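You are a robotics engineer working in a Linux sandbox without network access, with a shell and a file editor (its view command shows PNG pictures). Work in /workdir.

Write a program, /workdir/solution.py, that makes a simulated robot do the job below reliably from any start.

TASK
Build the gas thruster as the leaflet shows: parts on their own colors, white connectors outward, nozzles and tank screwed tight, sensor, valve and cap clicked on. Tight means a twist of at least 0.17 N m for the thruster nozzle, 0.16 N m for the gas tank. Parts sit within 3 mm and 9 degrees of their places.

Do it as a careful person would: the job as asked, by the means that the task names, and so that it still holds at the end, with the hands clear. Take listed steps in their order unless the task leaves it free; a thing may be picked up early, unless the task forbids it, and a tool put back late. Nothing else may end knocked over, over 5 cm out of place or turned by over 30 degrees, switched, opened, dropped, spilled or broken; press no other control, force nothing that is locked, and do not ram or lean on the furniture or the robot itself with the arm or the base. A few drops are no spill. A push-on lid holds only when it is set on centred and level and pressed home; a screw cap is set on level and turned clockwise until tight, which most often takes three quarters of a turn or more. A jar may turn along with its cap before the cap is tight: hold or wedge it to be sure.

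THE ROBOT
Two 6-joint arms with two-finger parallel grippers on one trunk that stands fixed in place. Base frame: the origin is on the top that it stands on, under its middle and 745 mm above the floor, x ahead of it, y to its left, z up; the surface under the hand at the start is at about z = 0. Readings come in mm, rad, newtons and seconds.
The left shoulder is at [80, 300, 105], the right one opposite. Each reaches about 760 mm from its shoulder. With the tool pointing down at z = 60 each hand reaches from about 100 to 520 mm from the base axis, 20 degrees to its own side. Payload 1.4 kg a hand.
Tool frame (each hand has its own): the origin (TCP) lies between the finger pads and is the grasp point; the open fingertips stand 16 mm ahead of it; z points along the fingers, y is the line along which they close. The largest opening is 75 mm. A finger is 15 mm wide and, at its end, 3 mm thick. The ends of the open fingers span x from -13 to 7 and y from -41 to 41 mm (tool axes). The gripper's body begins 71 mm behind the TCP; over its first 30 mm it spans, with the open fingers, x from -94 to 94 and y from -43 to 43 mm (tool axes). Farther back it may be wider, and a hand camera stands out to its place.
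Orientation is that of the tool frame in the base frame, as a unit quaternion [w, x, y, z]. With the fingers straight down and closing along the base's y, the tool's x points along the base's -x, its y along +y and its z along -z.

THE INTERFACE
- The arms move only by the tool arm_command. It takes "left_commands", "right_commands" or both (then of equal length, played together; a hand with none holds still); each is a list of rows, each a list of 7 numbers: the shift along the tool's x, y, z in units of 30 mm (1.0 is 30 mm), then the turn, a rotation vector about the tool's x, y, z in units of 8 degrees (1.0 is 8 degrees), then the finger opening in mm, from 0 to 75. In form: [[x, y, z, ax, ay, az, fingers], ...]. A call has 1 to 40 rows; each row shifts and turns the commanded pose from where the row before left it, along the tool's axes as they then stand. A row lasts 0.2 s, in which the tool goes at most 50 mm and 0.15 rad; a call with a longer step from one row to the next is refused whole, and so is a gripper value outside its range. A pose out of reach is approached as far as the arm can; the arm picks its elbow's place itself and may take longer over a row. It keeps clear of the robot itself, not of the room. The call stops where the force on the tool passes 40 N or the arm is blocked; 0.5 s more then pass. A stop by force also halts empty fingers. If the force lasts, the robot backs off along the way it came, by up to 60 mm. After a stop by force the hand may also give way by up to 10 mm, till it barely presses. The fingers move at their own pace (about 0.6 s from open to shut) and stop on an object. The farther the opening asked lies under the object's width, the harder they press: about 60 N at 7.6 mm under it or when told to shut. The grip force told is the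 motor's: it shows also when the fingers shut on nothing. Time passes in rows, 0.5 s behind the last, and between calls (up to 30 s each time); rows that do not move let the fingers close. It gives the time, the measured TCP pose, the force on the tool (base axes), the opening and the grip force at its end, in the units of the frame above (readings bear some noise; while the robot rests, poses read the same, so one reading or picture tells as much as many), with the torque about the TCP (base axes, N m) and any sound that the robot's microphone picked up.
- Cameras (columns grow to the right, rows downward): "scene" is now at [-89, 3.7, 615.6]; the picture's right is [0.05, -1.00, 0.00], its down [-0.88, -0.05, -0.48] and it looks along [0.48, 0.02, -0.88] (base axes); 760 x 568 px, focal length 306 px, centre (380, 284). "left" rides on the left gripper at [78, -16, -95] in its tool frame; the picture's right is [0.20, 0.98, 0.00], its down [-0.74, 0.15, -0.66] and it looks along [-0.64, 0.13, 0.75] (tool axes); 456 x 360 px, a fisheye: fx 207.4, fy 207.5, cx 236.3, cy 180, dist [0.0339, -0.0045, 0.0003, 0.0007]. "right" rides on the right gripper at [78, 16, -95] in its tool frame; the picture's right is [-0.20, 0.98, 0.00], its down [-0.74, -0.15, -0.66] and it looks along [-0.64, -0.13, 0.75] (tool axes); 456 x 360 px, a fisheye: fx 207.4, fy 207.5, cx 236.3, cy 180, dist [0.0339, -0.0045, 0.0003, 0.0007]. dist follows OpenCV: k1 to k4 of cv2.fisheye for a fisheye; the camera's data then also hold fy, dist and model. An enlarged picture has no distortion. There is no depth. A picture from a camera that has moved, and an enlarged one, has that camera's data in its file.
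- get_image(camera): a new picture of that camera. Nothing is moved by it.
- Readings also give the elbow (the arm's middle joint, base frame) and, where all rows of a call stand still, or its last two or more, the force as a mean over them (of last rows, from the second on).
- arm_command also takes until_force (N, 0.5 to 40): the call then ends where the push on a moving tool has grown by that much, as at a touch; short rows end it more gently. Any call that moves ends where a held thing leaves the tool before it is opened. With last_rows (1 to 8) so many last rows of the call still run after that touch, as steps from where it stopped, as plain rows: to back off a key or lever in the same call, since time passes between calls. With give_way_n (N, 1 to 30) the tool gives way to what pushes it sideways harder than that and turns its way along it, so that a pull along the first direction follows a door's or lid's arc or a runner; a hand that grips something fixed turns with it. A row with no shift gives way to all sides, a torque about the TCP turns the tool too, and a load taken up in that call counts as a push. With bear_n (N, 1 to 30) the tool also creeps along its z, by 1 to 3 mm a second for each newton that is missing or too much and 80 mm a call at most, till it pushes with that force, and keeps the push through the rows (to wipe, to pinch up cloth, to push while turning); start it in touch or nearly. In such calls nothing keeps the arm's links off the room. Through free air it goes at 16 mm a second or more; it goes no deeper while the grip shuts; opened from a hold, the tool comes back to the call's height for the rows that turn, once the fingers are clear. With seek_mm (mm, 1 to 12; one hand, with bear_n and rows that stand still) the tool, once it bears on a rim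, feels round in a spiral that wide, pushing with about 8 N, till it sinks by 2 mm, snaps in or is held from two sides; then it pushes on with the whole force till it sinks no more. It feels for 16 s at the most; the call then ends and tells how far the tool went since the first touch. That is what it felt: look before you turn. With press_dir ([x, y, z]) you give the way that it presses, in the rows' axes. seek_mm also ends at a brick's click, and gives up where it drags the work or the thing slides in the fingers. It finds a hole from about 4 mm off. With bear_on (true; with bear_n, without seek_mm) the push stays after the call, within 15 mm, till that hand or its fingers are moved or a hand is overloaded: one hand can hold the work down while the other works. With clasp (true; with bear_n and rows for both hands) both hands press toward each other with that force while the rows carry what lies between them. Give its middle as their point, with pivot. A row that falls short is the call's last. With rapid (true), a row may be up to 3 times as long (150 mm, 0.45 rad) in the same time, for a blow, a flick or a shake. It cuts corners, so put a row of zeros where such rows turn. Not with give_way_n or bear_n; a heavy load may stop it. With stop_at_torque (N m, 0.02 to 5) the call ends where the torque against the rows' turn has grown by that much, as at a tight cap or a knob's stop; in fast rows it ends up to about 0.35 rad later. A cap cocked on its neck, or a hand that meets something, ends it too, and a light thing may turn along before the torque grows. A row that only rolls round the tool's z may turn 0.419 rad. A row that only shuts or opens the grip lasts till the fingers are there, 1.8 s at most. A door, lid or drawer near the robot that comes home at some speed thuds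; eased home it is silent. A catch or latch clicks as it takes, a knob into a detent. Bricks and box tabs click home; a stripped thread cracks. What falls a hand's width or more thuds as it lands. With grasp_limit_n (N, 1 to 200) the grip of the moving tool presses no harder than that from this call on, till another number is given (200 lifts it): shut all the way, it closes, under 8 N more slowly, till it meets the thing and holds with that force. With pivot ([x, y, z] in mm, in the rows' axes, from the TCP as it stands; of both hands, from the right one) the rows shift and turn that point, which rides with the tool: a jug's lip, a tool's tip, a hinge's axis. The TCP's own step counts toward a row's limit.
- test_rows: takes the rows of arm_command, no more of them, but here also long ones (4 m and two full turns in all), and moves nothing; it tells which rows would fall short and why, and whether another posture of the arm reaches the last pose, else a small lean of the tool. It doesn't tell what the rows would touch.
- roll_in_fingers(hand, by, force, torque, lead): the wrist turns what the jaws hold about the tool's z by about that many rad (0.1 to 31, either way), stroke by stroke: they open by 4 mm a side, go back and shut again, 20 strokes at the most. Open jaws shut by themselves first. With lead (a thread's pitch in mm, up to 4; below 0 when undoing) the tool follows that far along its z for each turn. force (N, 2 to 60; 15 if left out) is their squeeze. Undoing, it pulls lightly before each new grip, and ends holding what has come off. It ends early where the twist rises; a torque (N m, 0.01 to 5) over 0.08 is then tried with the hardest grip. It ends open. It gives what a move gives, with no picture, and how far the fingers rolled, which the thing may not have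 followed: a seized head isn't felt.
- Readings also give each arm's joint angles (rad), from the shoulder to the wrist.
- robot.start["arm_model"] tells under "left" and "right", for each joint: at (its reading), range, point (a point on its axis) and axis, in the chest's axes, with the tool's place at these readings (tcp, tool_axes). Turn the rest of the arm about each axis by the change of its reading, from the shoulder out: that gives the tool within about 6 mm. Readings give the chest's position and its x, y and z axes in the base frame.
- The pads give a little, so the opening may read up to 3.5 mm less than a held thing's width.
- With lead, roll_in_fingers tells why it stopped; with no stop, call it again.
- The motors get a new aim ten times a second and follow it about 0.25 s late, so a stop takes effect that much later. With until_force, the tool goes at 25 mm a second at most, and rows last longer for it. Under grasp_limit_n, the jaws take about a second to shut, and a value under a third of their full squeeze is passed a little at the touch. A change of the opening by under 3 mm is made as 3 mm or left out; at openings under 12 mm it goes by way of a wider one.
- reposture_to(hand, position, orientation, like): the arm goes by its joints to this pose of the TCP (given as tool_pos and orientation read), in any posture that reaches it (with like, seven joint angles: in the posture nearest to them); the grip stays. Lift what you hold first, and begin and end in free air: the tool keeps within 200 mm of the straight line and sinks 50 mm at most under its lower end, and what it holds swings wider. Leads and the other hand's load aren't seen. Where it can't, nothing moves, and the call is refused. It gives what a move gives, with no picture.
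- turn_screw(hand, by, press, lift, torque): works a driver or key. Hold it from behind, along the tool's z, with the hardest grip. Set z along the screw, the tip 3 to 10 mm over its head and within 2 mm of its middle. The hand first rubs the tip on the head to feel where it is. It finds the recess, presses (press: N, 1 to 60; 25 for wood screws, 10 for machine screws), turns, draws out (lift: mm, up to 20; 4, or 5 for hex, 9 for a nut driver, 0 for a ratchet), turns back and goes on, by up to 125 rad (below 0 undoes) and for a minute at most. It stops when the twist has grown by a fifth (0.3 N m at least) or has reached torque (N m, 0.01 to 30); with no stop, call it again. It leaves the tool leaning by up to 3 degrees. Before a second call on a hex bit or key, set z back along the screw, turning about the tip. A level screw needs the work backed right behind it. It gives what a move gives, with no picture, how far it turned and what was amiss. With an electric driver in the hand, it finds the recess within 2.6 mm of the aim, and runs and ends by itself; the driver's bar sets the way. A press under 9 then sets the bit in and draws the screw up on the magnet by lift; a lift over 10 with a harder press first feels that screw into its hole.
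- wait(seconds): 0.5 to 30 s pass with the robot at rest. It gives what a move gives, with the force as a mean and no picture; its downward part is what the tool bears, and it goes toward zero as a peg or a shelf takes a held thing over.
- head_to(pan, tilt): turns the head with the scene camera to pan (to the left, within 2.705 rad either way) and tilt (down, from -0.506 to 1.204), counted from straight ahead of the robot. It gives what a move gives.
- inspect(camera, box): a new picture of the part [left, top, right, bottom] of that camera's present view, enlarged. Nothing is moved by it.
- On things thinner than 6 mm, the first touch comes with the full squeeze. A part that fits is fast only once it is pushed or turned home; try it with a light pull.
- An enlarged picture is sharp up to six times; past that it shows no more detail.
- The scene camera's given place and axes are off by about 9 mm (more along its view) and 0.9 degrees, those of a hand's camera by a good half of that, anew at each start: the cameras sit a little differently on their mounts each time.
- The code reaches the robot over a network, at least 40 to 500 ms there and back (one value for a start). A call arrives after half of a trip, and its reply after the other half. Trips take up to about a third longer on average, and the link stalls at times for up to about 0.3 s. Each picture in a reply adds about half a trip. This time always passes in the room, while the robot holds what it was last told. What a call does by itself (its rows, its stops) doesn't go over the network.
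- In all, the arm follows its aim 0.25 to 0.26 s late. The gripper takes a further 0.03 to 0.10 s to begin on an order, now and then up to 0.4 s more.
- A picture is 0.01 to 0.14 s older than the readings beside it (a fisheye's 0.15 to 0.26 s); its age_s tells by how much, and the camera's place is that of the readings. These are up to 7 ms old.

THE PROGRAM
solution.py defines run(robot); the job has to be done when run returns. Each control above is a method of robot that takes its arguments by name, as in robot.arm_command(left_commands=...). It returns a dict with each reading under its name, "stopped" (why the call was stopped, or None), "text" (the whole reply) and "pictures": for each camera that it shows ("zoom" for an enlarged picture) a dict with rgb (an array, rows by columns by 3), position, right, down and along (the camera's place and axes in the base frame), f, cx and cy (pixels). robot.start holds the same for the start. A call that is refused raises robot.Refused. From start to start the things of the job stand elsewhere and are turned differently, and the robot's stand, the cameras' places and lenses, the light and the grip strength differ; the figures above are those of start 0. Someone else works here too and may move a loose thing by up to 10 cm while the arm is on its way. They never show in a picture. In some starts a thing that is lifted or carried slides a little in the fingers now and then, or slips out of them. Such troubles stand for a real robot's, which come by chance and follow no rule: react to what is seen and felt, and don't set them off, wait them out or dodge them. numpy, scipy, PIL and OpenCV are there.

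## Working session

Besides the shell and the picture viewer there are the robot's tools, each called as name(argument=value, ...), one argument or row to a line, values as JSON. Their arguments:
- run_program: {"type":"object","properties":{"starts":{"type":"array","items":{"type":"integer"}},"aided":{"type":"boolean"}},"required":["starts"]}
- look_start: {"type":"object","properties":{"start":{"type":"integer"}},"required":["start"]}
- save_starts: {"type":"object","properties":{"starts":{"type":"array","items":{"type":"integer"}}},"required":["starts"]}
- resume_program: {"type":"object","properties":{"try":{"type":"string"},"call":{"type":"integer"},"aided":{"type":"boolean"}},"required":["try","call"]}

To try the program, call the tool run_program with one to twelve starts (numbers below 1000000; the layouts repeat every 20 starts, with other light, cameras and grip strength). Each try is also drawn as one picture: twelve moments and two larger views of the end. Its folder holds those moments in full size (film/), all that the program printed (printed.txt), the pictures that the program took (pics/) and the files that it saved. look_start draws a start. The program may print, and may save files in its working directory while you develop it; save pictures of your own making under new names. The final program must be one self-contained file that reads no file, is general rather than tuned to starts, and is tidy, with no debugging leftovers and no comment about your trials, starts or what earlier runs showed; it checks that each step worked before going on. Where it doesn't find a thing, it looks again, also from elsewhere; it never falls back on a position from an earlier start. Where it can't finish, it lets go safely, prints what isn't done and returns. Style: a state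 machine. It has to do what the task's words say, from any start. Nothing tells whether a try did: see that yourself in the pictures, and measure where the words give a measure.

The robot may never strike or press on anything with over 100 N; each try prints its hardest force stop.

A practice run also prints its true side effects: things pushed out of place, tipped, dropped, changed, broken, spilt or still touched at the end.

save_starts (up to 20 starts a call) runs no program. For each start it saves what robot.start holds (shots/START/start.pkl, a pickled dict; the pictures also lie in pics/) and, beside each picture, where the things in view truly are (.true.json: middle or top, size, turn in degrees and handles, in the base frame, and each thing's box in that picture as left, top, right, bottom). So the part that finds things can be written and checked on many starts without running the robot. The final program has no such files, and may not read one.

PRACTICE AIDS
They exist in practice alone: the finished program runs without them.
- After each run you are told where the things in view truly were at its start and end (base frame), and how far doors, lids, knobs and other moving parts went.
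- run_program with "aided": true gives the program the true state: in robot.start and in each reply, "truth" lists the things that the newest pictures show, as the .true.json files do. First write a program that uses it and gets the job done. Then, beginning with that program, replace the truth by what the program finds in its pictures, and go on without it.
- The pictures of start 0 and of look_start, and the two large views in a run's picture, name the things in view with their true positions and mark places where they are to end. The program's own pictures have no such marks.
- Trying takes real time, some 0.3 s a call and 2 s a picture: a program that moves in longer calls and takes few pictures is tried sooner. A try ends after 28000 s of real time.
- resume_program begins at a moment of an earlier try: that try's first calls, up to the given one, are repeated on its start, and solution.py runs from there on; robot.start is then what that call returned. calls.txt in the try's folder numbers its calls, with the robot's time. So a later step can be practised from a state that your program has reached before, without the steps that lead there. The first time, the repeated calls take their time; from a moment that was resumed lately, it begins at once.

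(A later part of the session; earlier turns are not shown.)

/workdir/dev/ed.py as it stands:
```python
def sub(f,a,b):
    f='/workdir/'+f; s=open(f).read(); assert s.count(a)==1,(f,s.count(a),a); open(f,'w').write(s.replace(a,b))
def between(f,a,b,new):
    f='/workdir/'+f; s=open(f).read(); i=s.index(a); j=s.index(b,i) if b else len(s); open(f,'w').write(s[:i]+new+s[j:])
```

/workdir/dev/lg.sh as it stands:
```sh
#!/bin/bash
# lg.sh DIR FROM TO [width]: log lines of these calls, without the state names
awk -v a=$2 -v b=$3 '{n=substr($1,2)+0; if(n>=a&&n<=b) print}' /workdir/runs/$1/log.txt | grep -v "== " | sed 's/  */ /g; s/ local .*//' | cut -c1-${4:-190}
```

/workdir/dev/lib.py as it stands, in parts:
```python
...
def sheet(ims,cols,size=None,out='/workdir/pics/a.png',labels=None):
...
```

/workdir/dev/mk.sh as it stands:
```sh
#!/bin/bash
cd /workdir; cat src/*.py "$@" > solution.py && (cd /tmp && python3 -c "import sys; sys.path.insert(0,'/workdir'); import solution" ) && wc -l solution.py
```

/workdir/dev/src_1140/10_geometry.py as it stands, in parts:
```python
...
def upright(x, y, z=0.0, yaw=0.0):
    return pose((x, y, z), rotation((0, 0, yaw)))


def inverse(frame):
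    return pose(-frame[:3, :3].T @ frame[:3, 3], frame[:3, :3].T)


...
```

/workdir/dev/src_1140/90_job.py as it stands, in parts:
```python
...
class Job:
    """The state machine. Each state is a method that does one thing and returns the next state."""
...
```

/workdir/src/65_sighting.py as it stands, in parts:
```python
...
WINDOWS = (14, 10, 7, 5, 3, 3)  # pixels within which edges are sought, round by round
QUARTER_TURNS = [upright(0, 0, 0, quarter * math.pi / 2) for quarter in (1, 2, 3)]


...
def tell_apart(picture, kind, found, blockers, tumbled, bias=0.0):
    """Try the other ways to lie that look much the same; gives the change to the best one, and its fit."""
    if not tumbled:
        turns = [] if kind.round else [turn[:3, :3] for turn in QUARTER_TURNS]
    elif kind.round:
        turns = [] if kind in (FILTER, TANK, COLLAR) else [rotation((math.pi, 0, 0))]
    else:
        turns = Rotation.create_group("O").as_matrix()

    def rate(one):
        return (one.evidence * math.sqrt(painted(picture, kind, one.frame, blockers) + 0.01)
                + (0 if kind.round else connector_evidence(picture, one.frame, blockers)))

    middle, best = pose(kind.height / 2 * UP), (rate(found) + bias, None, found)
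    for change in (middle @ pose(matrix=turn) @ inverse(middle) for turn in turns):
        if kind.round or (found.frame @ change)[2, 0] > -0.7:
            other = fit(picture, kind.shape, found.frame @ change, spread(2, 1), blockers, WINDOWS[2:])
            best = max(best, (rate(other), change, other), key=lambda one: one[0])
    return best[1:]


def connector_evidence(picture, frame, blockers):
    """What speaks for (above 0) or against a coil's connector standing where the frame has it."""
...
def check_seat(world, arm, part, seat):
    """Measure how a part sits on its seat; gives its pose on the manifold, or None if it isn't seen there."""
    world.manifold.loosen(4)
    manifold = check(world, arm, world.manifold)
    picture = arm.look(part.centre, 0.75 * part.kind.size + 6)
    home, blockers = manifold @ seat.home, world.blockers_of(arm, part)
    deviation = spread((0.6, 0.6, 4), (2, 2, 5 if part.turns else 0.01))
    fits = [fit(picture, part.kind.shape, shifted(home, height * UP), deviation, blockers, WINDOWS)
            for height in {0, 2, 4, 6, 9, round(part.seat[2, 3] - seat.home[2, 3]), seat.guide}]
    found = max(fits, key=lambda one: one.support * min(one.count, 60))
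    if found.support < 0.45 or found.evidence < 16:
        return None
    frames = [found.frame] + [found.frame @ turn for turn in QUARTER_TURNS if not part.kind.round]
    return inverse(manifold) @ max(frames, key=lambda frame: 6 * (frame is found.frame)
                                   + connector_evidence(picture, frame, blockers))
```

```bash
cd /workdir; cat > dev/d6.py <<'E'
_choose=Job.choose
def _choose_(self):
    if not hasattr(self,'_x'):
        self._x=[(s,s.home) for s in self.steps[0]]
        for s in self.steps[0]: s.home=s.home@upright(0,0,0,math.pi/2)
    return _choose(self)
Job.choose=_choose_
_ver=Job.verify
def _verify(self):
    if self._x:
        for s,h in self._x: s.home=h
        self.begun[0].seat=self.begun[1].home; self._x=[]
    return _ver(self)
Job.verify=_verify
class _Stop(Exception): pass
_tick=Job.tick_off
def _tick_off(self):
    r=_tick(self)
    if len(self.steps[0])==3: raise _Stop
    return r
Job.tick_off=_tick_off
def run(robot):
    try: Job(robot).run()
    except _Stop: pass
E
dev/mk.sh dev/trace.py dev/d6.py; dev/lg.sh 038_start102 40 364 200 | grep -v "check . manifold" | cut -c1-200 | head -50
```

```text
2706 solution.py
[51 51s] found scene blue coil(413,207) m0.90 valve(400,109) m0.70 -blue coil -valve
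[57 51s] found scene green coil(448,282) m0.84 -green coil
[83 76s] found scene tank(492,-136) m0.78 -tank
[92 95s] found scene cap(409,52) m0.84 -cap
[122 119s] found scene green coil(448,282) m0.85 -green coil
[127 119s] found scene blue coil(321,566) m0.84 -blue coil
[137 143s] found scene blue coil(413,207) m0.90 -blue coil
[143 143s] found scene nozzle(407,410) m0.78 -nozzle
[150 143s] found scene tank(492,-136) m0.78 -tank
[161 167s] found scene cap(407,46) m0.86 -cap
[163 167s] found scene blue coil(412,201) m0.91 nozzle(330,110) m0.91 -nozzle -blue coil
[168 167s] found scene cap(408,46) m0.88 -cap
[170 167s] found scene nozzle(375,582) m0.46
[171 167s] found scene nozzle(375,582) m0.49 -nozzle
[176 193s] found scene nozzle(336,121) m0.91 valve(405,113) m0.70 -valve -nozzle
[177 193s] found scene filter(188,299) m0.80 -filter
[180 193s] found scene blue coil(418,211) m0.95 -blue coil
[182 193s] found scene filter(188,299) m0.80 -filter
[199 220s] found scene nozzle(331,117) m0.92 -nozzle
[201 220s] found scene nozzle(407,410) m0.78 -nozzle
[202 220s] found scene collar(250,-151) m0.93 -collar
[204 220s] found scene tank(492,-136) m0.78 -tank
[216 238s] plan_leg 1.1s blue coil l tilt0 lev20 spin180 at[418. 211.] c1.4 -> l tilt0 lev20 spin180 at[213. 158.] c2.3 SEAT
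[242 282s] plan_leg 1.0s blue coil l tilt0 lev20 spin180 at[418. 211.] c1.4 -> l tilt0 lev20 spin180 at[217. 153.] c2.3 SEAT
[245 288s] check l blue coil s0.79 n120 moved [-0.73 -9.12 0.22]
[254 299s] unsettled [-1.45 1.26 4.32 -0.26 0.25 0.18] lead [ 0.21 -1.08 -0.81 0.09 -0.09 -0.18] q [0.15 0.41 1.71 1.04 1.59 1.75] F [-6.4 0.5 -0.4] Tz 0.07 time_s: 298.8 left_tool_pos: [417.1, 204.6,
[254 299s] TROUBLE the blue coil or something by it is in the way of the fingers 
[259 308s] found scene blue coil(418,203) m0.74
[260 308s] found scene nozzle(411,407) m0.83 -nozzle
[261 308s] found scene nozzle(411,407) m0.83 -nozzle
[290 353s] found scene nozzle(380,585) m0.77 -nozzle
[290 353s] plan_leg 0.9s blue coil l tilt0 lev20 spin180 at[418. 203.] c1.3 -> l tilt0 lev20 spin180 at[217. 154.] c2.3 SEAT
[293 361s] check l blue coil s0.83 n126 moved [ 0.14 -1.39 -0.12]
[302 372s] close_on gap 23.3 grip vs plan [ 0. 0. -0.45]
[305 375s] check_load blue coil s0.65 n69 gap 23.3 change [ 0.5 -0.11 -0.67 0.41 0.78 0.65]
[307 379s] check_load blue coil s0.64 n68 gap 23.3 change [ 0.09 -0.03 0.01 -0.11 0.28 0.27]
[313 386s] sink to -7.0 () {'first': 8} calls 1 foot [ 0.96 -1.13 33.37] lead [-0.82 0.22 -4.12] F [ 2.9 -3.1 4.7] Tz 0.04
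[314 392s] wiggle 7.0 foot [-0.75 0.16 29.33] lead [ 0.7 -0.08 1.05]
[315 394s] sink to -7.0 () {} calls 1 foot [ 0.01 0.13 24.51] lead [ 0.62 -0.09 -5.08] F [-0.2 -1.1 4.4] Tz 0.02
[316 399s] wiggle 7.0 foot [-0.83 -0.13 20.16] lead [0.91 0.25 1.35]
[319 404s] sink to -7.0 () {} calls 3 foot [1.03 0.13 0.52] lead [-0.22 0.65 -7.52] F [ 0.4 -1.9 6.8] Tz 0.0
[324 408s] check_seat s0.86 n100 [-0.27 -0.5 -0.25 -0.82 1.32 -0.27]
[325 413s] plan_leg 0.6s blue coil l tilt0 lev20 spin180 at[321. 566.] c1.5 -> l tilt0 lev20 spin180 at[137. 118.] c2.3 SEAT
[328 420s] lookalike [ -0. -0. -90.] e56 -> 81
[328 420s] check l blue coil s0.83 n127 moved [ 2.83 -2.5 -89.29]
[328 420s] TROUBLE the blue coil lies another way than it seemed 
[332 430s] plan_leg 0.7s blue coil l tilt0 lev20 spin180 at[324. 564.] c1.8 -> l tilt0 lev20 spin180 at[137. 118.] c2.3 SEAT
[335 436s] check l blue coil s0.85 n130 moved [ 0.39 -0.83 -0.08]
[342 445s] close_on gap 23.3 grip vs plan [ 0.66 -0. -0.5 ]
[345 448s] check_load blue coil s0.68 n73 gap 23.3 change [ 0.22 0.31 -0.23 0.12 -0.3 0.15]
```

run_program(
  starts=[100,107],
)

```text
start 100: the program ran to its end; ended at 246 s after 149 calls; force stops 0; side effects: none; picture: runs/039_start100/film.png
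truly, at the start (base frame, mm): thruster manifold middle [353.0, 74.0, 24.0], turned -91.0 degrees; blue valve coil middle [364.0, 248.0, 12.0], turned 1.0 degrees; blue valve coil middle [210.0, 10.0, 12.0], turned 163.0 degrees; green valve coil middle [465.0, 48.0, 12.0], turned 161.0 degrees; green valve coil middle [270.0, -259.0, 12.0], turned 58.0 degrees; bronze filter middle [425.0, 430.0, 18.0], turned -13.0 degrees; heater collar middle [441.0, -151.0, 14.0], turned -121.0 degrees; thruster nozzle middle [317.0, 300.0, 17.0], turned -169.0 degrees; thruster nozzle middle [245.0, 369.0, 17.0], turned 15.0 degrees; thruster nozzle middle [160.0, -58.0, 17.0], turned -139.0 degrees; thruster nozzle middle [424.0, -313.0, 17.0], turned -108.0 degrees; gas tank middle [155.0, -185.0, 49.0], turned 10.0 degrees; pressure sensor middle [482.0, 146.0, 17.0], turned 150.0 degrees; relief valve middle [380.0, 190.0, 14.0], turned -137.0 degrees; fill port cap middle [304.0, -82.0, 10.0], turned -146.0 degrees; leaflet middle [620.0, 101.0, 133.0], turned -89.0 degrees
truly, at the end (base frame, mm): thruster manifold middle [353.0, 74.0, 24.0], turned -91.0 degrees; blue valve coil middle [364.0, 248.0, 12.0], turned 1.0 degrees; blue valve coil middle [310.0, 141.0, 26.0], turned 89.0 degrees; green valve coil middle [465.0, 48.0, 12.0], turned 161.0 degrees; green valve coil middle [270.0, -259.0, 12.0], turned 58.0 degrees; bronze filter middle [425.0, 430.0, 18.0], turned -13.0 degrees; heater collar middle [441.0, -151.0, 14.0], turned -121.0 degrees; thruster nozzle middle [317.0, 300.0, 17.0], turned -169.0 degrees; thruster nozzle middle [245.0, 369.0, 17.0], turned 15.0 degrees; thruster nozzle middle [160.0, -58.0, 17.0], turned -139.0 degrees; thruster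 nozzle middle [424.0, -313.0, 17.0], turned -108.0 degrees; gas tank middle [155.0, -185.0, 49.0], turned 10.0 degrees; pressure sensor middle [482.0, 146.0, 17.0], turned 150.0 degrees; relief valve middle [380.0, 190.0, 14.0], turned -137.0 degrees; fill port cap middle [304.0, -82.0, 10.0], turned -146.0 degrees; leaflet middle [620.0, 101.0, 133.0], turned -89.0 degrees
Trouble: the blue coil is not home.

start 107: the program ran to its end; ended at 103 s after 84 calls; force stops 0; side effects: none; picture: runs/039_start107/film.png
truly, at the start (base frame, mm): thruster manifold middle [400.0, 210.0, 24.0], turned 9.0 degrees; blue valve coil middle [339.0, 595.0, 12.0], turned -39.0 degrees; blue valve coil middle [411.0, 349.0, 12.0], turned -101.0 degrees; green valve coil middle [239.0, 58.0, 12.0], turned 133.0 degrees; green valve coil middle [237.0, 129.0, 12.0], turned 9.0 degrees; bronze filter middle [263.0, 400.0, 18.0], turned 20.0 degrees; heater collar middle [111.0, -36.0, 14.0], turned 104.0 degrees; thruster nozzle middle [308.0, 93.0, 17.0], turned -139.0 degrees; thruster nozzle middle [382.0, 428.0, 17.0], turned 33.0 degrees; thruster nozzle middle [141.0, 103.0, 17.0], turned 148.0 degrees; thruster nozzle middle [368.0, 59.0, 17.0], turned 124.0 degrees; gas tank middle [454.0, 24.0, 49.0], turned -134.0 degrees; pressure sensor middle [496.0, 437.0, 17.0], turned -154.0 degrees; relief valve middle [261.0, 319.0, 14.0], turned -151.0 degrees; fill port cap middle [253.0, 197.0, 10.0], turned 120.0 degrees; leaflet middle [629.0, 170.0, 133.0], turned -90.0 degrees
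truly, at the end (base frame, mm): thruster manifold middle [400.0, 210.0, 24.0], turned 9.0 degrees; blue valve coil middle [339.0, 595.0, 12.0], turned -39.0 degrees; blue valve coil middle [411.0, 349.0, 12.0], turned -101.0 degrees; green valve coil middle [453.0, 268.0, 26.0], turned 99.0 degrees; green valve coil middle [237.0, 129.0, 12.0], turned 9.0 degrees; bronze filter middle [263.0, 400.0, 18.0], turned 20.0 degrees; heater collar middle [111.0, -36.0, 14.0], turned 104.0 degrees; thruster nozzle middle [308.0, 93.0, 17.0], turned -139.0 degrees; thruster nozzle middle [382.0, 428.0, 17.0], turned 33.0 degrees; thruster nozzle middle [141.0, 103.0, 17.0], turned 148.0 degrees; thruster nozzle middle [368.0, 59.0, 17.0], turned 124.0 degrees; gas tank middle [454.0, 24.0, 49.0], turned -134.0 degrees; pressure sensor middle [496.0, 437.0, 17.0], turned -154.0 degrees; relief valve middle [261.0, 319.0, 14.0], turned -151.0 degrees; fill port cap middle [253.0, 197.0, 10.0], turned 120.0 degrees; leaflet middle [629.0, 170.0, 133.0], turned -90.0 degrees
```

```bash
cd /workdir; dev/lg.sh 039_start107 70 90 200; cat > /tmp/a3.py <<'E'
exec(open('/workdir/dev/lib.py').read())
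fs=sorted(glob.glob('/workdir/runs/039_start107/o_*.jpg'))[-4:]
sheet([cv2.imread(f)[...,::-1].copy() for f in fs],4,380)
E
python3 /tmp/a3.py
```

```text
[73 86s] sink to -7.0 () {'first': 8} calls 2 foot [ 0.32 0.42 23.39] lead [ 0.09 0.83 -5.39] F [ 8.3 -2.9 4.4] Tz 0.03
[74 91s] wiggle 7.0 foot [-0.43 -1.29 20.08] lead [0.46 1.25 0.31]
[76 94s] sink to -7.0 () {} calls 2 foot [0.48 0.19 1.64] lead [-0.24 1.2 -3.15] F [-0.5 0. 0.4] Tz -0.02
[80 98s] check l manifold s0.87 n369 moved [-0.25 -0.19 0.14]
[81 98s] check_seat s0.77 n76 [-0.23 0.01 -1.04 0.86 -0.74 89.84]
[83 103s] check l manifold s0.94 n459 moved [0.08 1.18 0.03]
[84 103s] check_seat s0.75 n63 [ 0.1 -0.22 -1.27 -0.25 0.56 0.07]
```

View /workdir/pics/a.png

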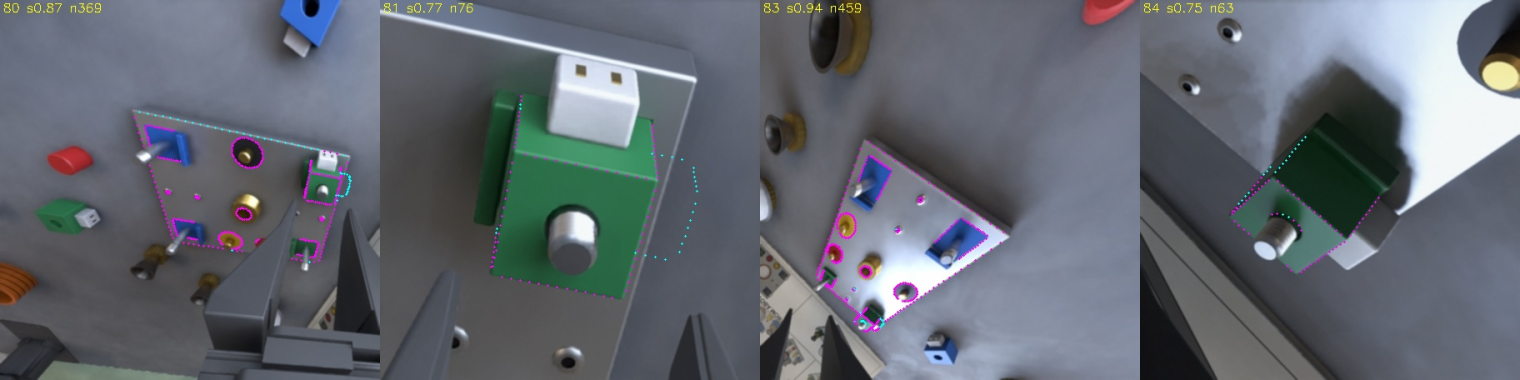

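```bash
cd /workdir; cat > /tmp/e.py <<'E'
exec(open('/workdir/dev/ed.py').read())
between('src/65_sighting.py','''    frames = [found.frame] +''',None,'''    frame, believed = found.frame, manifold @ part.seat
    if not part.kind.round:
        frame = max((frame @ turn for turn in QUARTER_TURNS), key=lambda one: connector_evidence(picture, one, blockers)
                    + 6 * (one[:3, 0] @ believed[:3, 0] > 0.7))
    return inverse(manifold) @ frame


''')
sub('src/65_sighting.py','for quarter in (1, 2, 3)]\n','for quarter in range(4)]\n')
sub('src/65_sighting.py','for turn in QUARTER_TURNS]\n    elif','for turn in QUARTER_TURNS[1:]]\n    elif')
E
python3 /tmp/e.py; tail -25 src/65_sighting.py; dev/mk.sh dev/trace.py
```

```text
    if best.support < 0.45:
        return False
    arm.grip = best.frame @ inverse(centre)
    return True


def check_seat(world, arm, part, seat):
    """Measure how a part sits on its seat; gives its pose on the manifold, or None if it isn't seen there."""
    world.manifold.loosen(4)
    manifold = check(world, arm, world.manifold)
    picture = arm.look(part.centre, 0.75 * part.kind.size + 6)
    home, blockers = manifold @ seat.home, world.blockers_of(arm, part)
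    deviation = spread((0.6, 0.6, 4), (2, 2, 5 if part.turns else 0.01))
    fits = [fit(picture, part.kind.shape, shifted(home, height * UP), deviation, blockers, WINDOWS)
            for height in {0, 2, 4, 6, 9, round(part.seat[2, 3] - seat.home[2, 3]), seat.guide}]
    found = max(fits, key=lambda one: one.support * min(one.count, 60))
    if found.support < 0.45 or found.evidence < 16:
        return None
    frame, believed = found.frame, manifold @ part.seat
    if not part.kind.round:
        frame = max((frame @ turn for turn in QUARTER_TURNS), key=lambda one: connector_evidence(picture, one, blockers)
                    + 6 * (one[:3, 0] @ believed[:3, 0] > 0.7))
    return inverse(manifold) @ frame


2684 solution.py
```

run_program(
  starts=[141,138,129,130,133,160,162,163,164,165,166,167],
)

```text
start 141: the program ran to its end; ended at 1489 s after 877 calls; force stops 0; side effects: none; picture: runs/040_start141/film.png
truly, at the start (base frame, mm): thruster manifold middle [408.0, -250.0, 24.0], turned 53.0 degrees; blue valve coil middle [226.0, -301.0, 12.0], turned 32.0 degrees; blue valve coil middle [165.0, -114.0, 12.0], turned -48.0 degrees; green valve coil middle [365.0, -418.0, 12.0], turned 110.0 degrees; green valve coil middle [415.0, -397.0, 12.0], turned -87.0 degrees; bronze filter middle [173.0, -161.0, 18.0], turned -131.0 degrees; heater collar middle [253.0, -496.0, 14.0], turned -111.0 degrees; thruster nozzle middle [455.0, -31.0, 17.0], turned 33.0 degrees; thruster nozzle middle [314.0, 18.0, 17.0], turned -171.0 degrees; thruster nozzle middle [215.0, -402.0, 17.0], turned 90.0 degrees; thruster nozzle middle [270.0, -185.0, 17.0], turned 149.0 degrees; gas tank middle [395.0, -633.0, 49.0], turned -7.0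 degrees; pressure sensor middle [267.0, 188.0, 17.0], turned 135.0 degrees; relief valve middle [254.0, -118.0, 14.0], turned 168.0 degrees; fill port cap middle [290.0, -427.0, 10.0], turned -132.0 degrees; scorched rotor middle [245.0, 430.0, 8.0], turned -90.0 degrees
truly, at the end (base frame, mm): thruster manifold middle [407.0, -250.0, 24.0], turned 52.0 degrees; blue valve coil middle [401.0, -329.0, 26.0], turned -128.0 degrees; blue valve coil middle [332.0, -276.0, 26.0], turned -128.0 degrees; green valve coil middle [482.0, -224.0, 26.0], turned 52.0 degrees; green valve coil middle [413.0, -171.0, 26.0], turned 52.0 degrees; heater collar middle [407.0, -249.0, 50.0], turned -88.0 degrees; thruster nozzle middle [480.0, -228.0, 55.0], turned 55.0 degrees; thruster nozzle middle [404.0, -326.0, 55.0], turned 91.0 degrees; thruster nozzle middle [334.0, -272.0, 55.0], turned 154.0 degrees; thruster nozzle middle [410.0, -174.0, 55.0], turned -136.0 degrees; gas tank middle [407.0, -250.0, 63.0], turned 102.0 degrees; pressure sensor middle [435.0, -295.0, 31.0], turned 68.0 degrees; relief valve middle [367.0, -219.0, 28.0], turned 84.0 degrees; scorched rotor middle [245.0, 430.0, 8.0], turned -90.0 degrees
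The thruster is built.

start 138: the program ran to its end; ended at 1915 s after 1128 calls; force stops 0; side effects: none; picture: runs/040_start138/film.png
truly, at the start (base frame, mm): thruster manifold middle [495.0, -248.0, 24.0], turned -136.0 degrees; blue valve coil middle [501.0, -89.0, 12.0], turned 49.0 degrees; blue valve coil middle [273.0, -81.0, 12.0], turned 22.0 degrees; green valve coil middle [411.0, -484.0, 12.0], turned -97.0 degrees; green valve coil middle [615.0, -195.0, 12.0], turned -87.0 degrees; bronze filter middle [362.0, -25.0, 18.0], turned 179.0 degrees; heater collar middle [524.0, -465.0, 14.0], turned 100.0 degrees; thruster nozzle middle [401.0, -381.0, 17.0], turned -173.0 degrees; thruster nozzle middle [356.0, 159.0, 17.0], turned -174.0 degrees; thruster nozzle middle [204.0, -74.0, 17.0], turned 125.0 degrees; thruster nozzle middle [361.0, -341.0, 17.0], turned -37.0 degrees; gas tank middle [730.0, -325.0, 49.0], turned -113.0 degrees; pressure sensor middle [432.0, -35.0, 17.0], turned -162.0 degrees; relief valve middle [322.0, -59.0, 14.0], turned -91.0 degrees; fill port cap middle [650.0, -397.0, 10.0], turned -109.0 degrees; leaflet middle [607.0, -1.0, 133.0], turned -45.0 degrees
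truly, at the end (base frame, mm): thruster manifold middle [492.0, -247.0, 24.0], turned -137.0 degrees; blue valve coil middle [570.0, -235.0, 26.0], turned 42.0 degrees; blue valve coil middle [511.0, -170.0, 26.0], turned 41.0 degrees; green valve coil middle [413.0, -261.0, 26.0], turned -138.0 degrees; green valve coil middle [473.0, -325.0, 26.0], turned -138.0 degrees; bronze filter middle [492.0, -247.0, 32.0], turned -2.0 degrees; heater collar middle [492.0, -247.0, 50.0], turned 98.0 degrees; thruster nozzle middle [477.0, -322.0, 55.0], turned -130.0 degrees; thruster nozzle middle [568.0, -238.0, 55.0], turned 151.0 degrees; thruster nozzle middle [417.0, -257.0, 55.0], turned 95.0 degrees; thruster nozzle middle [508.0, -173.0, 55.0], turned 5.0 degrees; gas tank middle [492.0, -247.0, 63.0], turned -40.0 degrees; pressure sensor middle [472.0, -198.0, 31.0], turned -44.0 degrees; relief valve middle [526.0, -284.0, 28.0], turned -92.0 degrees; fill port cap middle [444.0, -224.0, 24.0], turned -96.0 degrees; leaflet middle [-153.0, 526.0, 133.0], turned -45.0 degrees
Trouble: the green coil is not where it was.
The thruster is built.

start 129: the program ran to its end; ended at 1601 s after 856 calls; force stops 0; side effects: none; picture: runs/040_start129/film.png
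truly, at the start (base frame, mm): thruster manifold middle [386.0, -145.0, 24.0], turned -42.0 degrees; blue valve coil middle [231.0, -144.0, 12.0], turned -80.0 degrees; blue valve coil middle [70.0, -109.0, 12.0], turned -109.0 degrees; green valve coil middle [308.0, -263.0, 12.0], turned 158.0 degrees; green valve coil middle [487.0, -409.0, 12.0], turned -62.0 degrees; bronze filter middle [144.0, -96.0, 18.0], turned 174.0 degrees; heater collar middle [525.0, -330.0, 14.0], turned -20.0 degrees; thruster nozzle middle [260.0, 27.0, 17.0], turned 42.0 degrees; thruster nozzle middle [114.0, -64.0, 17.0], turned -169.0 degrees; thruster nozzle middle [592.0, -202.0, 17.0], turned -74.0 degrees; thruster nozzle middle [642.0, -271.0, 17.0], turned -51.0 degrees; gas tank middle [721.0, -239.0, 49.0], turned 153.0 degrees; pressure sensor middle [347.0, -8.0, 17.0], turned -144.0 degrees; relief valve middle [254.0, -204.0, 14.0], turned -172.0 degrees; fill port cap middle [562.0, -149.0, 10.0], turned 69.0 degrees; leaflet middle [549.0, 58.0, 133.0], turned -46.0 degrees
truly, at the end (base frame, mm): thruster manifold middle [383.0, -147.0, 24.0], turned -44.0 degrees; blue valve coil middle [305.0, -132.0, 26.0], turned 137.0 degrees; blue valve coil middle [366.0, -69.0, 26.0], turned 135.0 degrees; green valve coil middle [461.0, -162.0, 26.0], turned -44.0 degrees; green valve coil middle [400.0, -224.0, 26.0], turned -44.0 degrees; heater collar middle [382.0, -147.0, 50.0], turned -48.0 degrees; thruster nozzle middle [308.0, -135.0, 55.0], turned 86.0 degrees; thruster nozzle middle [396.0, -222.0, 55.0], turned -140.0 degrees; thruster nozzle middle [369.0, -72.0, 55.0], turned 32.0 degrees; thruster nozzle middle [458.0, -159.0, 55.0], turned 18.0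 degrees; gas tank middle [383.0, -147.0, 63.0], turned -117.0 degrees; pressure sensor middle [334.0, -169.0, 31.0], turned 66.0 degrees; relief valve middle [418.0, -111.0, 28.0], turned -126.0 degrees; fill port cap middle [361.0, -196.0, 24.0], turned -5.0 degrees
Trouble: the green coil lies another way than it seemed.
The thruster is built.

start 130: the program ran to its end; ended at 1686 s after 1020 calls; force stops 0; side effects: none; picture: runs/040_start130/film.png
truly, at the start (base frame, mm): thruster manifold middle [228.0, 195.0, 24.0], turned 169.0 degrees; blue valve coil middle [626.0, 140.0, 12.0], turned 111.0 degrees; blue valve coil middle [404.0, 260.0, 12.0], turned 46.0 degrees; green valve coil middle [350.0, 312.0, 12.0], turned 37.0 degrees; green valve coil middle [92.0, -77.0, 12.0], turned -4.0 degrees; bronze filter middle [455.0, 375.0, 18.0], turned -139.0 degrees; heater collar middle [8.0, -120.0, 14.0], turned -68.0 degrees; thruster nozzle middle [513.0, 250.0, 17.0], turned 102.0 degrees; thruster nozzle middle [447.0, 297.0, 17.0], turned -53.0 degrees; thruster nozzle middle [213.0, -92.0, 17.0], turned -132.0 degrees; thruster nozzle middle [246.0, -3.0, 17.0], turned 42.0 degrees; gas tank middle [117.0, 23.0, 49.0], turned 25.0 degrees; pressure sensor middle [463.0, 132.0, 17.0], turned 65.0 degrees; relief valve middle [625.0, 228.0, 14.0], turned -73.0 degrees; fill port cap middle [391.0, 139.0, 10.0], turned -26.0 degrees; leaflet middle [458.0, -75.0, 133.0], turned -134.0 degrees
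truly, at the end (base frame, mm): thruster manifold middle [229.0, 197.0, 24.0], turned 168.0 degrees; blue valve coil middle [285.0, 139.0, 26.0], turned -15.0 degrees; blue valve coil middle [303.0, 225.0, 26.0], turned -13.0 degrees; green valve coil middle [174.0, 253.0, 26.0], turned 167.0 degrees; green valve coil middle [155.0, 168.0, 26.0], turned 167.0 degrees; bronze filter middle [229.0, 197.0, 32.0], turned -152.0 degrees; heater collar middle [230.0, 197.0, 50.0], turned 130.0 degrees; thruster nozzle middle [178.0, 253.0, 55.0], turned -95.0 degrees; thruster nozzle middle [281.0, 140.0, 55.0], turned 82.0 degrees; thruster nozzle middle [160.0, 167.0, 55.0], turned 4.0 degrees; thruster nozzle middle [299.0, 227.0, 55.0], turned -151.0 degrees; gas tank middle [229.0, 197.0, 63.0], turned 133.0 degrees; pressure sensor middle [259.0, 241.0, 31.0], turned -68.0 degrees; relief valve middle [219.0, 148.0, 28.0], turned -116.0 degrees; fill port cap middle [221.0, 249.0, 24.0], turned 37.0 degrees; leaflet middle [458.0, -75.0, 133.0], turned -134.0 degrees
Trouble: the blue coil is not where it was.
Trouble: the blue coil is not where it was.
Trouble: the blue coil does not come down to the table.
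The thruster is built.

start 133: the program ran to its end; ended at 2105 s after 1116 calls; force stops 0; side effects: none; picture: runs/040_start133/film.png
truly, at the start (base frame, mm): thruster manifold middle [481.0, -216.0, 24.0], turned 24.0 degrees; blue valve coil middle [264.0, -57.0, 12.0], turned 77.0 degrees; blue valve coil middle [318.0, -116.0, 12.0], turned -44.0 degrees; green valve coil middle [544.0, -405.0, 12.0], turned 172.0 degrees; green valve coil middle [753.0, -423.0, 12.0], turned 71.0 degrees; bronze filter middle [294.0, 89.0, 18.0], turned 129.0 degrees; heater collar middle [789.0, -226.0, 14.0], turned 66.0 degrees; thruster nozzle middle [395.0, -394.0, 17.0], turned -3.0 degrees; thruster nozzle middle [165.0, -16.0, 17.0], turned -149.0 degrees; thruster nozzle middle [342.0, -282.0, 17.0], turned 19.0 degrees; thruster nozzle middle [446.0, -483.0, 17.0], turned -115.0 degrees; gas tank middle [614.0, -548.0, 49.0], turned -116.0 degrees; pressure sensor middle [297.0, -318.0, 17.0], turned -58.0 degrees; relief valve middle [422.0, -68.0, 14.0], turned -101.0 degrees; fill port cap middle [385.0, -98.0, 10.0], turned 170.0 degrees; leaflet middle [563.0, 26.0, 133.0], turned -43.0 degrees
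truly, at the end (base frame, mm): thruster manifold middle [478.0, -214.0, 24.0], turned 22.0 degrees; blue valve coil middle [433.0, -279.0, 26.0], turned -159.0 degrees; blue valve coil middle [400.0, -198.0, 26.0], turned -159.0 degrees; green valve coil middle [523.0, -148.0, 26.0], turned 21.0 degrees; green valve coil middle [556.0, -230.0, 26.0], turned 23.0 degrees; bronze filter middle [478.0, -213.0, 32.0], turned 77.0 degrees; heater collar middle [478.0, -214.0, 50.0], turned 94.0 degrees; thruster nozzle middle [519.0, -150.0, 55.0], turned 48.0 degrees; thruster nozzle middle [437.0, -278.0, 55.0], turned -131.0 degrees; thruster nozzle middle [404.0, -196.0, 55.0], turned 72.0 degrees; thruster nozzle middle [552.0, -231.0, 55.0], turned -52.0 degrees; gas tank middle [478.0, -214.0, 63.0], turned -20.0 degrees; pressure sensor middle [479.0, -267.0, 31.0], turned -21.0 degrees; relief valve middle [459.0, -167.0, 28.0], turned -139.0 degrees; fill port cap middle [514.0, -253.0, 24.0], turned 27.0 degrees; leaflet middle [-153.0, 526.0, 133.0], turned -45.0 degrees
Trouble: the collar had to be drawn over the table.
Trouble: the green coil had to be drawn over the table.
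Trouble: the collar had to be drawn over the table.
Trouble: the nozzle is not where it was.
The thruster is built.

start 160: the program ran to its end; ended at 789 s after 571 calls; force stops 0; side effects: none; picture: runs/040_start160/film.png
truly, at the start (base frame, mm): thruster manifold middle [353.0, 74.0, 24.0], turned -91.0 degrees; blue valve coil middle [364.0, 248.0, 12.0], turned 1.0 degrees; blue valve coil middle [210.0, 10.0, 12.0], turned 163.0 degrees; green valve coil middle [465.0, 48.0, 12.0], turned 161.0 degrees; green valve coil middle [270.0, -259.0, 12.0], turned 58.0 degrees; bronze filter middle [425.0, 430.0, 18.0], turned -13.0 degrees; heater collar middle [441.0, -151.0, 14.0], turned -121.0 degrees; thruster nozzle middle [317.0, 300.0, 17.0], turned -169.0 degrees; thruster nozzle middle [245.0, 369.0, 17.0], turned 15.0 degrees; thruster nozzle middle [160.0, -58.0, 17.0], turned -139.0 degrees; thruster nozzle middle [424.0, -313.0, 17.0], turned -108.0 degrees; gas tank middle [155.0, -185.0, 49.0], turned 10.0 degrees; pressure sensor middle [482.0, 146.0, 17.0], turned 150.0 degrees; relief valve middle [380.0, 190.0, 14.0], turned -137.0 degrees; fill port cap middle [304.0, -82.0, 10.0], turned -146.0 degrees; leaflet middle [620.0, 101.0, 133.0], turned -89.0 degrees
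truly, at the end (base frame, mm): thruster manifold middle [353.0, 74.0, 24.0], turned -91.0 degrees; blue valve coil middle [398.0, 140.0, 26.0], turned 89.0 degrees; blue valve coil middle [310.0, 141.0, 26.0], turned 89.0 degrees; green valve coil middle [484.0, 120.0, 12.0], turned -94.0 degrees; green valve coil middle [309.0, 8.0, 26.0], turned -90.0 degrees; bronze filter middle [425.0, 430.0, 18.0], turned -13.0 degrees; heater collar middle [441.0, -151.0, 14.0], turned -121.0 degrees; thruster nozzle middle [317.0, 300.0, 17.0], turned -169.0 degrees; thruster nozzle middle [245.0, 369.0, 17.0], turned 15.0 degrees; thruster nozzle middle [160.0, -58.0, 17.0], turned -139.0 degrees; thruster nozzle middle [424.0, -313.0, 17.0], turned -108.0 degrees; gas tank middle [155.0, -185.0, 49.0], turned 10.0 degrees; pressure sensor middle [484.0, 160.0, 9.0], turned 172.0 degrees; relief valve middle [380.0, 190.0, 14.0], turned -137.0 degrees; fill port cap middle [304.0, -82.0, 10.0], turned -146.0 degrees; yellow plug middle [293.0, -638.0, 7.0], turned -90.0 degrees
Trouble: the green coil is not where it was.
Trouble: the green coil has left the fingers.
Trouble: the green coil cannot be got at where it seems to be.
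Trouble: the green coil cannot be got at where it seems to be.
Trouble: the green coil cannot be got at where it seems to be.
Trouble: the green coil cannot be got at where it seems to be.
Trouble: the green coil cannot be got at where it seems to be.
Trouble: the green coil cannot be got at where it seems to be.
Trouble: the green coil cannot be got at where it seems to be.
Trouble: the green coil cannot be got at where it seems to be.
Trouble: the green coil cannot be got at where it seems to be.
Trouble: the green coil cannot be got at where it seems to be.
Trouble: the green coil cannot be got at where it seems to be.
Trouble: the green coil cannot be got at where it seems to be.
Trouble: the green coil cannot be got at where it seems to be.
Trouble: the green coil cannot be got at where it seems to be.
Not done: green coil, nozzle, nozzle, nozzle, nozzle, cap, valve, sensor, filter, tank, collar

start 162: the program ran to its end; ended at 1801 s after 1087 calls; force stops 0; side effects: none; picture: runs/040_start162/film.png
truly, at the start (base frame, mm): thruster manifold middle [204.0, 79.0, 24.0], turned -66.0 degrees; blue valve coil middle [323.0, 559.0, 12.0], turned -114.0 degrees; blue valve coil middle [414.0, 204.0, 12.0], turned -179.0 degrees; green valve coil middle [233.0, 278.0, 12.0], turned 72.0 degrees; green valve coil middle [451.0, 275.0, 12.0], turned -115.0 degrees; bronze filter middle [188.0, 290.0, 18.0], turned 141.0 degrees; heater collar middle [258.0, -155.0, 14.0], turned -143.0 degrees; thruster nozzle middle [380.0, 585.0, 17.0], turned -153.0 degrees; thruster nozzle middle [412.0, 407.0, 17.0], turned 130.0 degrees; thruster nozzle middle [337.0, 113.0, 17.0], turned -19.0 degrees; thruster nozzle middle [352.0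, 222.0, 17.0], turned -8.0 degrees; gas tank middle [499.0, -139.0, 49.0], turned -149.0 degrees; pressure sensor middle [339.0, 359.0, 17.0], turned 7.0 degrees; relief valve middle [405.0, 106.0, 14.0], turned 107.0 degrees; fill port cap middle [415.0, 49.0, 10.0], turned 128.0 degrees; leaflet middle [629.0, 170.0, 133.0], turned -90.0 degrees
truly, at the end (base frame, mm): thruster manifold middle [203.0, 79.0, 24.0], turned -66.0 degrees; blue valve coil middle [136.0, 122.0, 26.0], turned 113.0 degrees; blue valve coil middle [216.0, 157.0, 26.0], turned 113.0 degrees; green valve coil middle [189.0, 1.0, 26.0], turned -67.0 degrees; green valve coil middle [270.0, 37.0, 26.0], turned -66.0 degrees; heater collar middle [203.0, 79.0, 50.0], turned -135.0 degrees; thruster nozzle middle [188.0, 5.0, 55.0], turned -88.0 degrees; thruster nozzle middle [218.0, 154.0, 55.0], turned -121.0 degrees; thruster nozzle middle [138.0, 118.0, 55.0], turned 19.0 degrees; thruster nozzle middle [268.0, 41.0, 55.0], turned 15.0 degrees; gas tank middle [203.0, 79.0, 63.0], turned -36.0 degrees; pressure sensor middle [150.0, 76.0, 31.0], turned -75.0 degrees; relief valve middle [249.0, 100.0, 28.0], turned -139.0 degrees; fill port cap middle [165.0, 42.0, 24.0], turned 91.0 degrees; yellow plug middle [293.0, -538.0, 7.0], turned -90.0 degrees
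Trouble: the nozzle is not where it was.
The thruster is built.

start 163: the program ran to its end; ended at 1870 s after 1092 calls; force stops 0; side effects: none; picture: runs/040_start163/film.png
truly, at the start (base frame, mm): thruster manifold middle [278.0, -404.0, 24.0], turned 163.0 degrees; blue valve coil middle [151.0, -248.0, 12.0], turned -70.0 degrees; blue valve coil middle [434.0, -67.0, 12.0], turned 121.0 degrees; green valve coil middle [447.0, -635.0, 12.0], turned 147.0 degrees; green valve coil middle [298.0, -550.0, 12.0], turned -24.0 degrees; bronze filter middle [364.0, -264.0, 18.0], turned -144.0 degrees; thruster nozzle middle [459.0, -168.0, 17.0], turned -149.0 degrees; thruster nozzle middle [306.0, 94.0, 17.0], turned 110.0 degrees; thruster nozzle middle [291.0, -608.0, 17.0], turned 35.0 degrees; thruster nozzle middle [392.0, -618.0, 17.0], turned -14.0 degrees; gas tank middle [438.0, -489.0, 49.0], turned 16.0 degrees; pressure sensor middle [377.0, 67.0, 17.0], turned -24.0 degrees; relief valve middle [384.0, -131.0, 14.0], turned -80.0 degrees; fill port cap middle [206.0, -237.0, 10.0], turned -120.0 degrees; scorched rotor middle [245.0, 330.0, 8.0], turned -90.0 degrees; leaflet middle [464.0, 580.0, 133.0], turned -90.0 degrees
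truly, at the end (base frame, mm): thruster manifold middle [269.0, -408.0, 24.0], turned 155.0 degrees; blue valve coil middle [311.0, -476.0, 26.0], turned -25.0 degrees; blue valve coil middle [348.0, -397.0, 26.0], turned -26.0 degrees; green valve coil middle [191.0, -419.0, 26.0], turned 155.0 degrees; green valve coil middle [228.0, -340.0, 26.0], turned 155.0 degrees; heater collar middle [270.0, -408.0, 50.0], turned -51.0 degrees; thruster nozzle middle [307.0, -475.0, 55.0], turned -18.0 degrees; thruster nozzle middle [195.0, -422.0, 55.0], turned -143.0 degrees; thruster nozzle middle [232.0, -342.0, 55.0], turned -155.0 degrees; thruster nozzle middle [344.0, -395.0, 55.0], turned -175.0 degrees; gas tank middle [269.0, -408.0, 63.0], turned 81.0 degrees; pressure sensor middle [308.0, -371.0, 31.0], turned -110.0 degrees; relief valve middle [248.0, -454.0, 28.0], turned -164.0 degrees; fill port cap middle [274.0, -355.0, 24.0], turned -146.0 degrees; scorched rotor middle [245.0, 330.0, 8.0], turned -90.0 degrees; leaflet middle [464.0, 580.0, 133.0], turned -90.0 degrees
Trouble: the blue coil or something by it is in the way of the fingers.
Trouble: the blue coil did not come between the fingers.
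The thruster is built.

start 164: the program ran to its end; ended at 1632 s after 908 calls; force stops 0; side effects: none; picture: runs/040_start164/film.png
truly, at the start (base frame, mm): thruster manifold middle [280.0, -336.0, 24.0], turned -38.0 degrees; blue valve coil middle [318.0, -94.0, 12.0], turned 91.0 degrees; blue valve coil middle [380.0, -265.0, 12.0], turned -75.0 degrees; green valve coil middle [521.0, -269.0, 12.0], turned 41.0 degrees; green valve coil middle [393.0, -466.0, 12.0], turned -5.0 degrees; bronze filter middle [193.0, -177.0, 18.0], turned 54.0 degrees; heater collar middle [671.0, -334.0, 14.0], turned -166.0 degrees; thruster nozzle middle [384.0, -85.0, 17.0], turned 10.0 degrees; thruster nozzle middle [175.0, -114.0, 17.0], turned -61.0 degrees; thruster nozzle middle [389.0, 17.0, 17.0], turned 148.0 degrees; thruster nozzle middle [689.0, -487.0, 17.0], turned -172.0 degrees; gas tank middle [420.0, -166.0, 49.0], turned 74.0 degrees; pressure sensor middle [112.0, -131.0, 17.0], turned -10.0 degrees; relief valve middle [291.0, -178.0, 14.0], turned 19.0 degrees; fill port cap middle [466.0, -118.0, 10.0], turned -162.0 degrees; leaflet middle [610.0, -10.0, 133.0], turned -44.0 degrees
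truly, at the end (base frame, mm): thruster manifold middle [280.0, -336.0, 24.0], turned -39.0 degrees; blue valve coil middle [256.0, -260.0, 26.0], turned 140.0 degrees; blue valve coil middle [201.0, -328.0, 26.0], turned 140.0 degrees; green valve coil middle [359.0, -344.0, 26.0], turned -41.0 degrees; green valve coil middle [304.0, -412.0, 26.0], turned -40.0 degrees; heater collar middle [280.0, -335.0, 50.0], turned -147.0 degrees; thruster nozzle middle [356.0, -341.0, 55.0], turned -32.0 degrees; thruster nozzle middle [300.0, -409.0, 55.0], turned -85.0 degrees; thruster nozzle middle [259.0, -263.0, 55.0], turned 122.0 degrees; thruster nozzle middle [204.0, -331.0, 55.0], turned 100.0 degrees; gas tank middle [280.0, -336.0, 63.0], turned 18.0 degrees; pressure sensor middle [233.0, -363.0, 31.0], turned -110.0 degrees; relief valve middle [311.0, -297.0, 28.0], turned -5.0 degrees; fill port cap middle [263.0, -387.0, 24.0], turned -37.0 degrees; scorched rotor middle [-131.0, 194.0, 8.0], turned -45.0 degrees; leaflet middle [-153.0, 526.0, 133.0], turned -45.0 degrees
Trouble: the green coil is not where it was.
The thruster is built.

start 165: the program ran to its end; ended at 1835 s after 871 calls; force stops 0; side effects: none; picture: runs/040_start165/film.png
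truly, at the start (base frame, mm): thruster manifold middle [216.0, -169.0, 24.0], turned 126.0 degrees; blue valve coil middle [-28.0, 98.0, 12.0], turned -34.0 degrees; blue valve coil middle [386.0, -52.0, 12.0], turned 81.0 degrees; green valve coil middle [560.0, -320.0, 12.0], turned 164.0 degrees; green valve coil middle [447.0, -396.0, 12.0], turned -33.0 degrees; bronze filter middle [267.0, -16.0, 18.0], turned -165.0 degrees; heater collar middle [649.0, -272.0, 14.0], turned -98.0 degrees; thruster nozzle middle [491.0, -111.0, 17.0], turned 25.0 degrees; thruster nozzle middle [339.0, -106.0, 17.0], turned 125.0 degrees; thruster nozzle middle [323.0, -29.0, 17.0], turned 117.0 degrees; thruster nozzle middle [405.0, -242.0, 17.0], turned -123.0 degrees; gas tank middle [346.0, -383.0, 49.0], turned -41.0 degrees; pressure sensor middle [502.0, -214.0, 17.0], turned 38.0 degrees; relief valve middle [310.0, 114.0, 14.0], turned 169.0 degrees; fill port cap middle [428.0, -321.0, 10.0], turned -48.0 degrees; leaflet middle [549.0, 61.0, 133.0], turned -45.0 degrees
truly, at the end (base frame, mm): thruster manifold middle [211.0, -169.0, 24.0], turned 126.0 degrees; blue valve coil middle [285.0, -197.0, 26.0], turned -55.0 degrees; blue valve coil middle [213.0, -248.0, 26.0], turned -55.0 degrees; green valve coil middle [208.0, -89.0, 26.0], turned 125.0 degrees; green valve coil middle [137.0, -140.0, 26.0], turned 126.0 degrees; bronze filter middle [211.0, -168.0, 32.0], turned -128.0 degrees; heater collar middle [211.0, -169.0, 50.0], turned -90.0 degrees; thruster nozzle middle [139.0, -144.0, 55.0], turned -137.0 degrees; thruster nozzle middle [283.0, -193.0, 55.0], turned -125.0 degrees; thruster nozzle middle [211.0, -245.0, 55.0], turned -103.0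 degrees; thruster nozzle middle [210.0, -92.0, 55.0], turned 39.0 degrees; gas tank middle [211.0, -169.0, 63.0], turned 177.0 degrees; pressure sensor middle [262.0, -155.0, 31.0], turned -89.0 degrees; relief valve middle [170.0, -198.0, 28.0], turned -94.0 degrees; fill port cap middle [240.0, -124.0, 24.0], turned -41.0 degrees; leaflet middle [549.0, 61.0, 133.0], turned -45.0 degrees
Trouble: the green coil is not where it was.
The thruster is built.

start 166: the program ran to its end; ended at 2218 s after 1644 calls; force stops 0; side effects: none; picture: runs/040_start166/film.png
truly, at the start (base frame, mm): thruster manifold middle [178.0, 125.0, 24.0], turned 47.0 degrees; blue valve coil middle [435.0, 76.0, 12.0], turned -103.0 degrees; blue valve coil middle [310.0, 300.0, 12.0], turned 155.0 degrees; green valve coil middle [164.0, -241.0, 12.0], turned -111.0 degrees; green valve coil middle [346.0, -332.0, 12.0], turned 118.0 degrees; bronze filter middle [328.0, 383.0, 18.0], turned -131.0 degrees; heater collar middle [124.0, -163.0, 14.0], turned -160.0 degrees; thruster nozzle middle [377.0, 266.0, 17.0], turned 172.0 degrees; thruster nozzle middle [313.0, 546.0, 17.0], turned 173.0 degrees; thruster nozzle middle [342.0, 42.0, 17.0], turned -85.0 degrees; thruster nozzle middle [362.0, 121.0, 17.0], turned 131.0 degrees; gas tank middle [464.0, -213.0, 49.0], turned 180.0 degrees; pressure sensor middle [446.0, 278.0, 17.0], turned -142.0 degrees; fill port cap middle [334.0, -225.0, 10.0], turned -105.0 degrees; leaflet middle [579.0, 103.0, 133.0], turned -89.0 degrees; yellow plug middle [243.0, -588.0, 7.0], turned -90.0 degrees
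truly, at the end (base frame, mm): thruster manifold middle [176.0, 124.0, 24.0], turned 45.0 degrees; blue valve coil middle [98.0, 109.0, 26.0], turned -136.0 degrees; blue valve coil middle [160.0, 46.0, 26.0], turned -136.0 degrees; green valve coil middle [254.0, 140.0, 26.0], turned 45.0 degrees; green valve coil middle [193.0, 202.0, 26.0], turned 44.0 degrees; bronze filter middle [176.0, 123.0, 32.0], turned 168.0 degrees; heater collar middle [176.0, 123.0, 50.0], turned -10.0 degrees; thruster nozzle middle [251.0, 136.0, 55.0], turned -163.0 degrees; thruster nozzle middle [101.0, 111.0, 55.0], turned 145.0 degrees; thruster nozzle middle [163.0, 49.0, 55.0], turned 50.0 degrees; thruster nozzle middle [189.0, 199.0, 55.0], turned -170.0 degrees; gas tank middle [176.0, 124.0, 63.0], turned -73.0 degrees; pressure sensor middle [198.0, 75.0, 31.0], turned -99.0 degrees; relief valve middle [141.0, 159.0, 28.0], turned -86.0 degrees; fill port cap middle [225.0, 102.0, 24.0], turned 149.0 degrees; yellow plug middle [243.0, -588.0, 7.0], turned -90.0 degrees
Trouble: the green coil has left the fingers.
Trouble: the nozzle did not sit well in the fingers.
Trouble: the valve is not where it was.
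Trouble: the filter is not where it was.
Trouble: the filter is not where it was.
Trouble: the filter is not where it was.
The thruster is built.

start 167: the program ran to its end; ended at 1686 s after 867 calls; force stops 0; side effects: none; picture: runs/040_start167/film.png
truly, at the start (base frame, mm): thruster manifold middle [400.0, 210.0, 24.0], turned 9.0 degrees; blue valve coil middle [339.0, 595.0, 12.0], turned -39.0 degrees; blue valve coil middle [411.0, 349.0, 12.0], turned -101.0 degrees; green valve coil middle [239.0, 58.0, 12.0], turned 133.0 degrees; green valve coil middle [237.0, 129.0, 12.0], turned 9.0 degrees; bronze filter middle [263.0, 400.0, 18.0], turned 20.0 degrees; heater collar middle [111.0, -36.0, 14.0], turned 104.0 degrees; thruster nozzle middle [308.0, 93.0, 17.0], turned -139.0 degrees; thruster nozzle middle [382.0, 428.0, 17.0], turned 33.0 degrees; thruster nozzle middle [141.0, 103.0, 17.0], turned 148.0 degrees; thruster nozzle middle [368.0, 59.0, 17.0], turned 124.0 degrees; gas tank middle [454.0, 24.0, 49.0], turned -134.0 degrees; pressure sensor middle [496.0, 437.0, 17.0], turned -154.0 degrees; relief valve middle [261.0, 319.0, 14.0], turned -151.0 degrees; fill port cap middle [253.0, 197.0, 10.0], turned 120.0 degrees; leaflet middle [629.0, 170.0, 133.0], turned -90.0 degrees
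truly, at the end (base frame, mm): thruster manifold middle [398.0, 213.0, 24.0], turned 5.0 degrees; blue valve coil middle [336.0, 163.0, 26.0], turned -176.0 degrees; blue valve coil middle [329.0, 251.0, 26.0], turned -176.0 degrees; green valve coil middle [469.0, 175.0, 26.0], turned 5.0 degrees; green valve coil middle [461.0, 263.0, 26.0], turned 4.0 degrees; bronze filter middle [399.0, 213.0, 32.0], turned -35.0 degrees; heater collar middle [399.0, 213.0, 50.0], turned -116.0 degrees; thruster nozzle middle [333.0, 252.0, 55.0], turned -33.0 degrees; thruster nozzle middle [340.0, 164.0, 55.0], turned -6.0 degrees; thruster nozzle middle [456.0, 262.0, 55.0], turned -72.0 degrees; thruster nozzle middle [464.0, 174.0, 55.0], turned -66.0 degrees; gas tank middle [398.0, 213.0, 63.0], turned -53.0 degrees; pressure sensor middle [384.0, 162.0, 31.0], turned -61.0 degrees; relief valve middle [394.0, 263.0, 28.0], turned -85.0 degrees; fill port cap middle [422.0, 165.0, 24.0], turned 65.0 degrees; yellow plug middle [293.0, -538.0, 7.0], turned -90.0 degrees
Trouble: the sensor is not where it was.
Trouble: the sensor had to be drawn over the table.
The thruster is built.
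```

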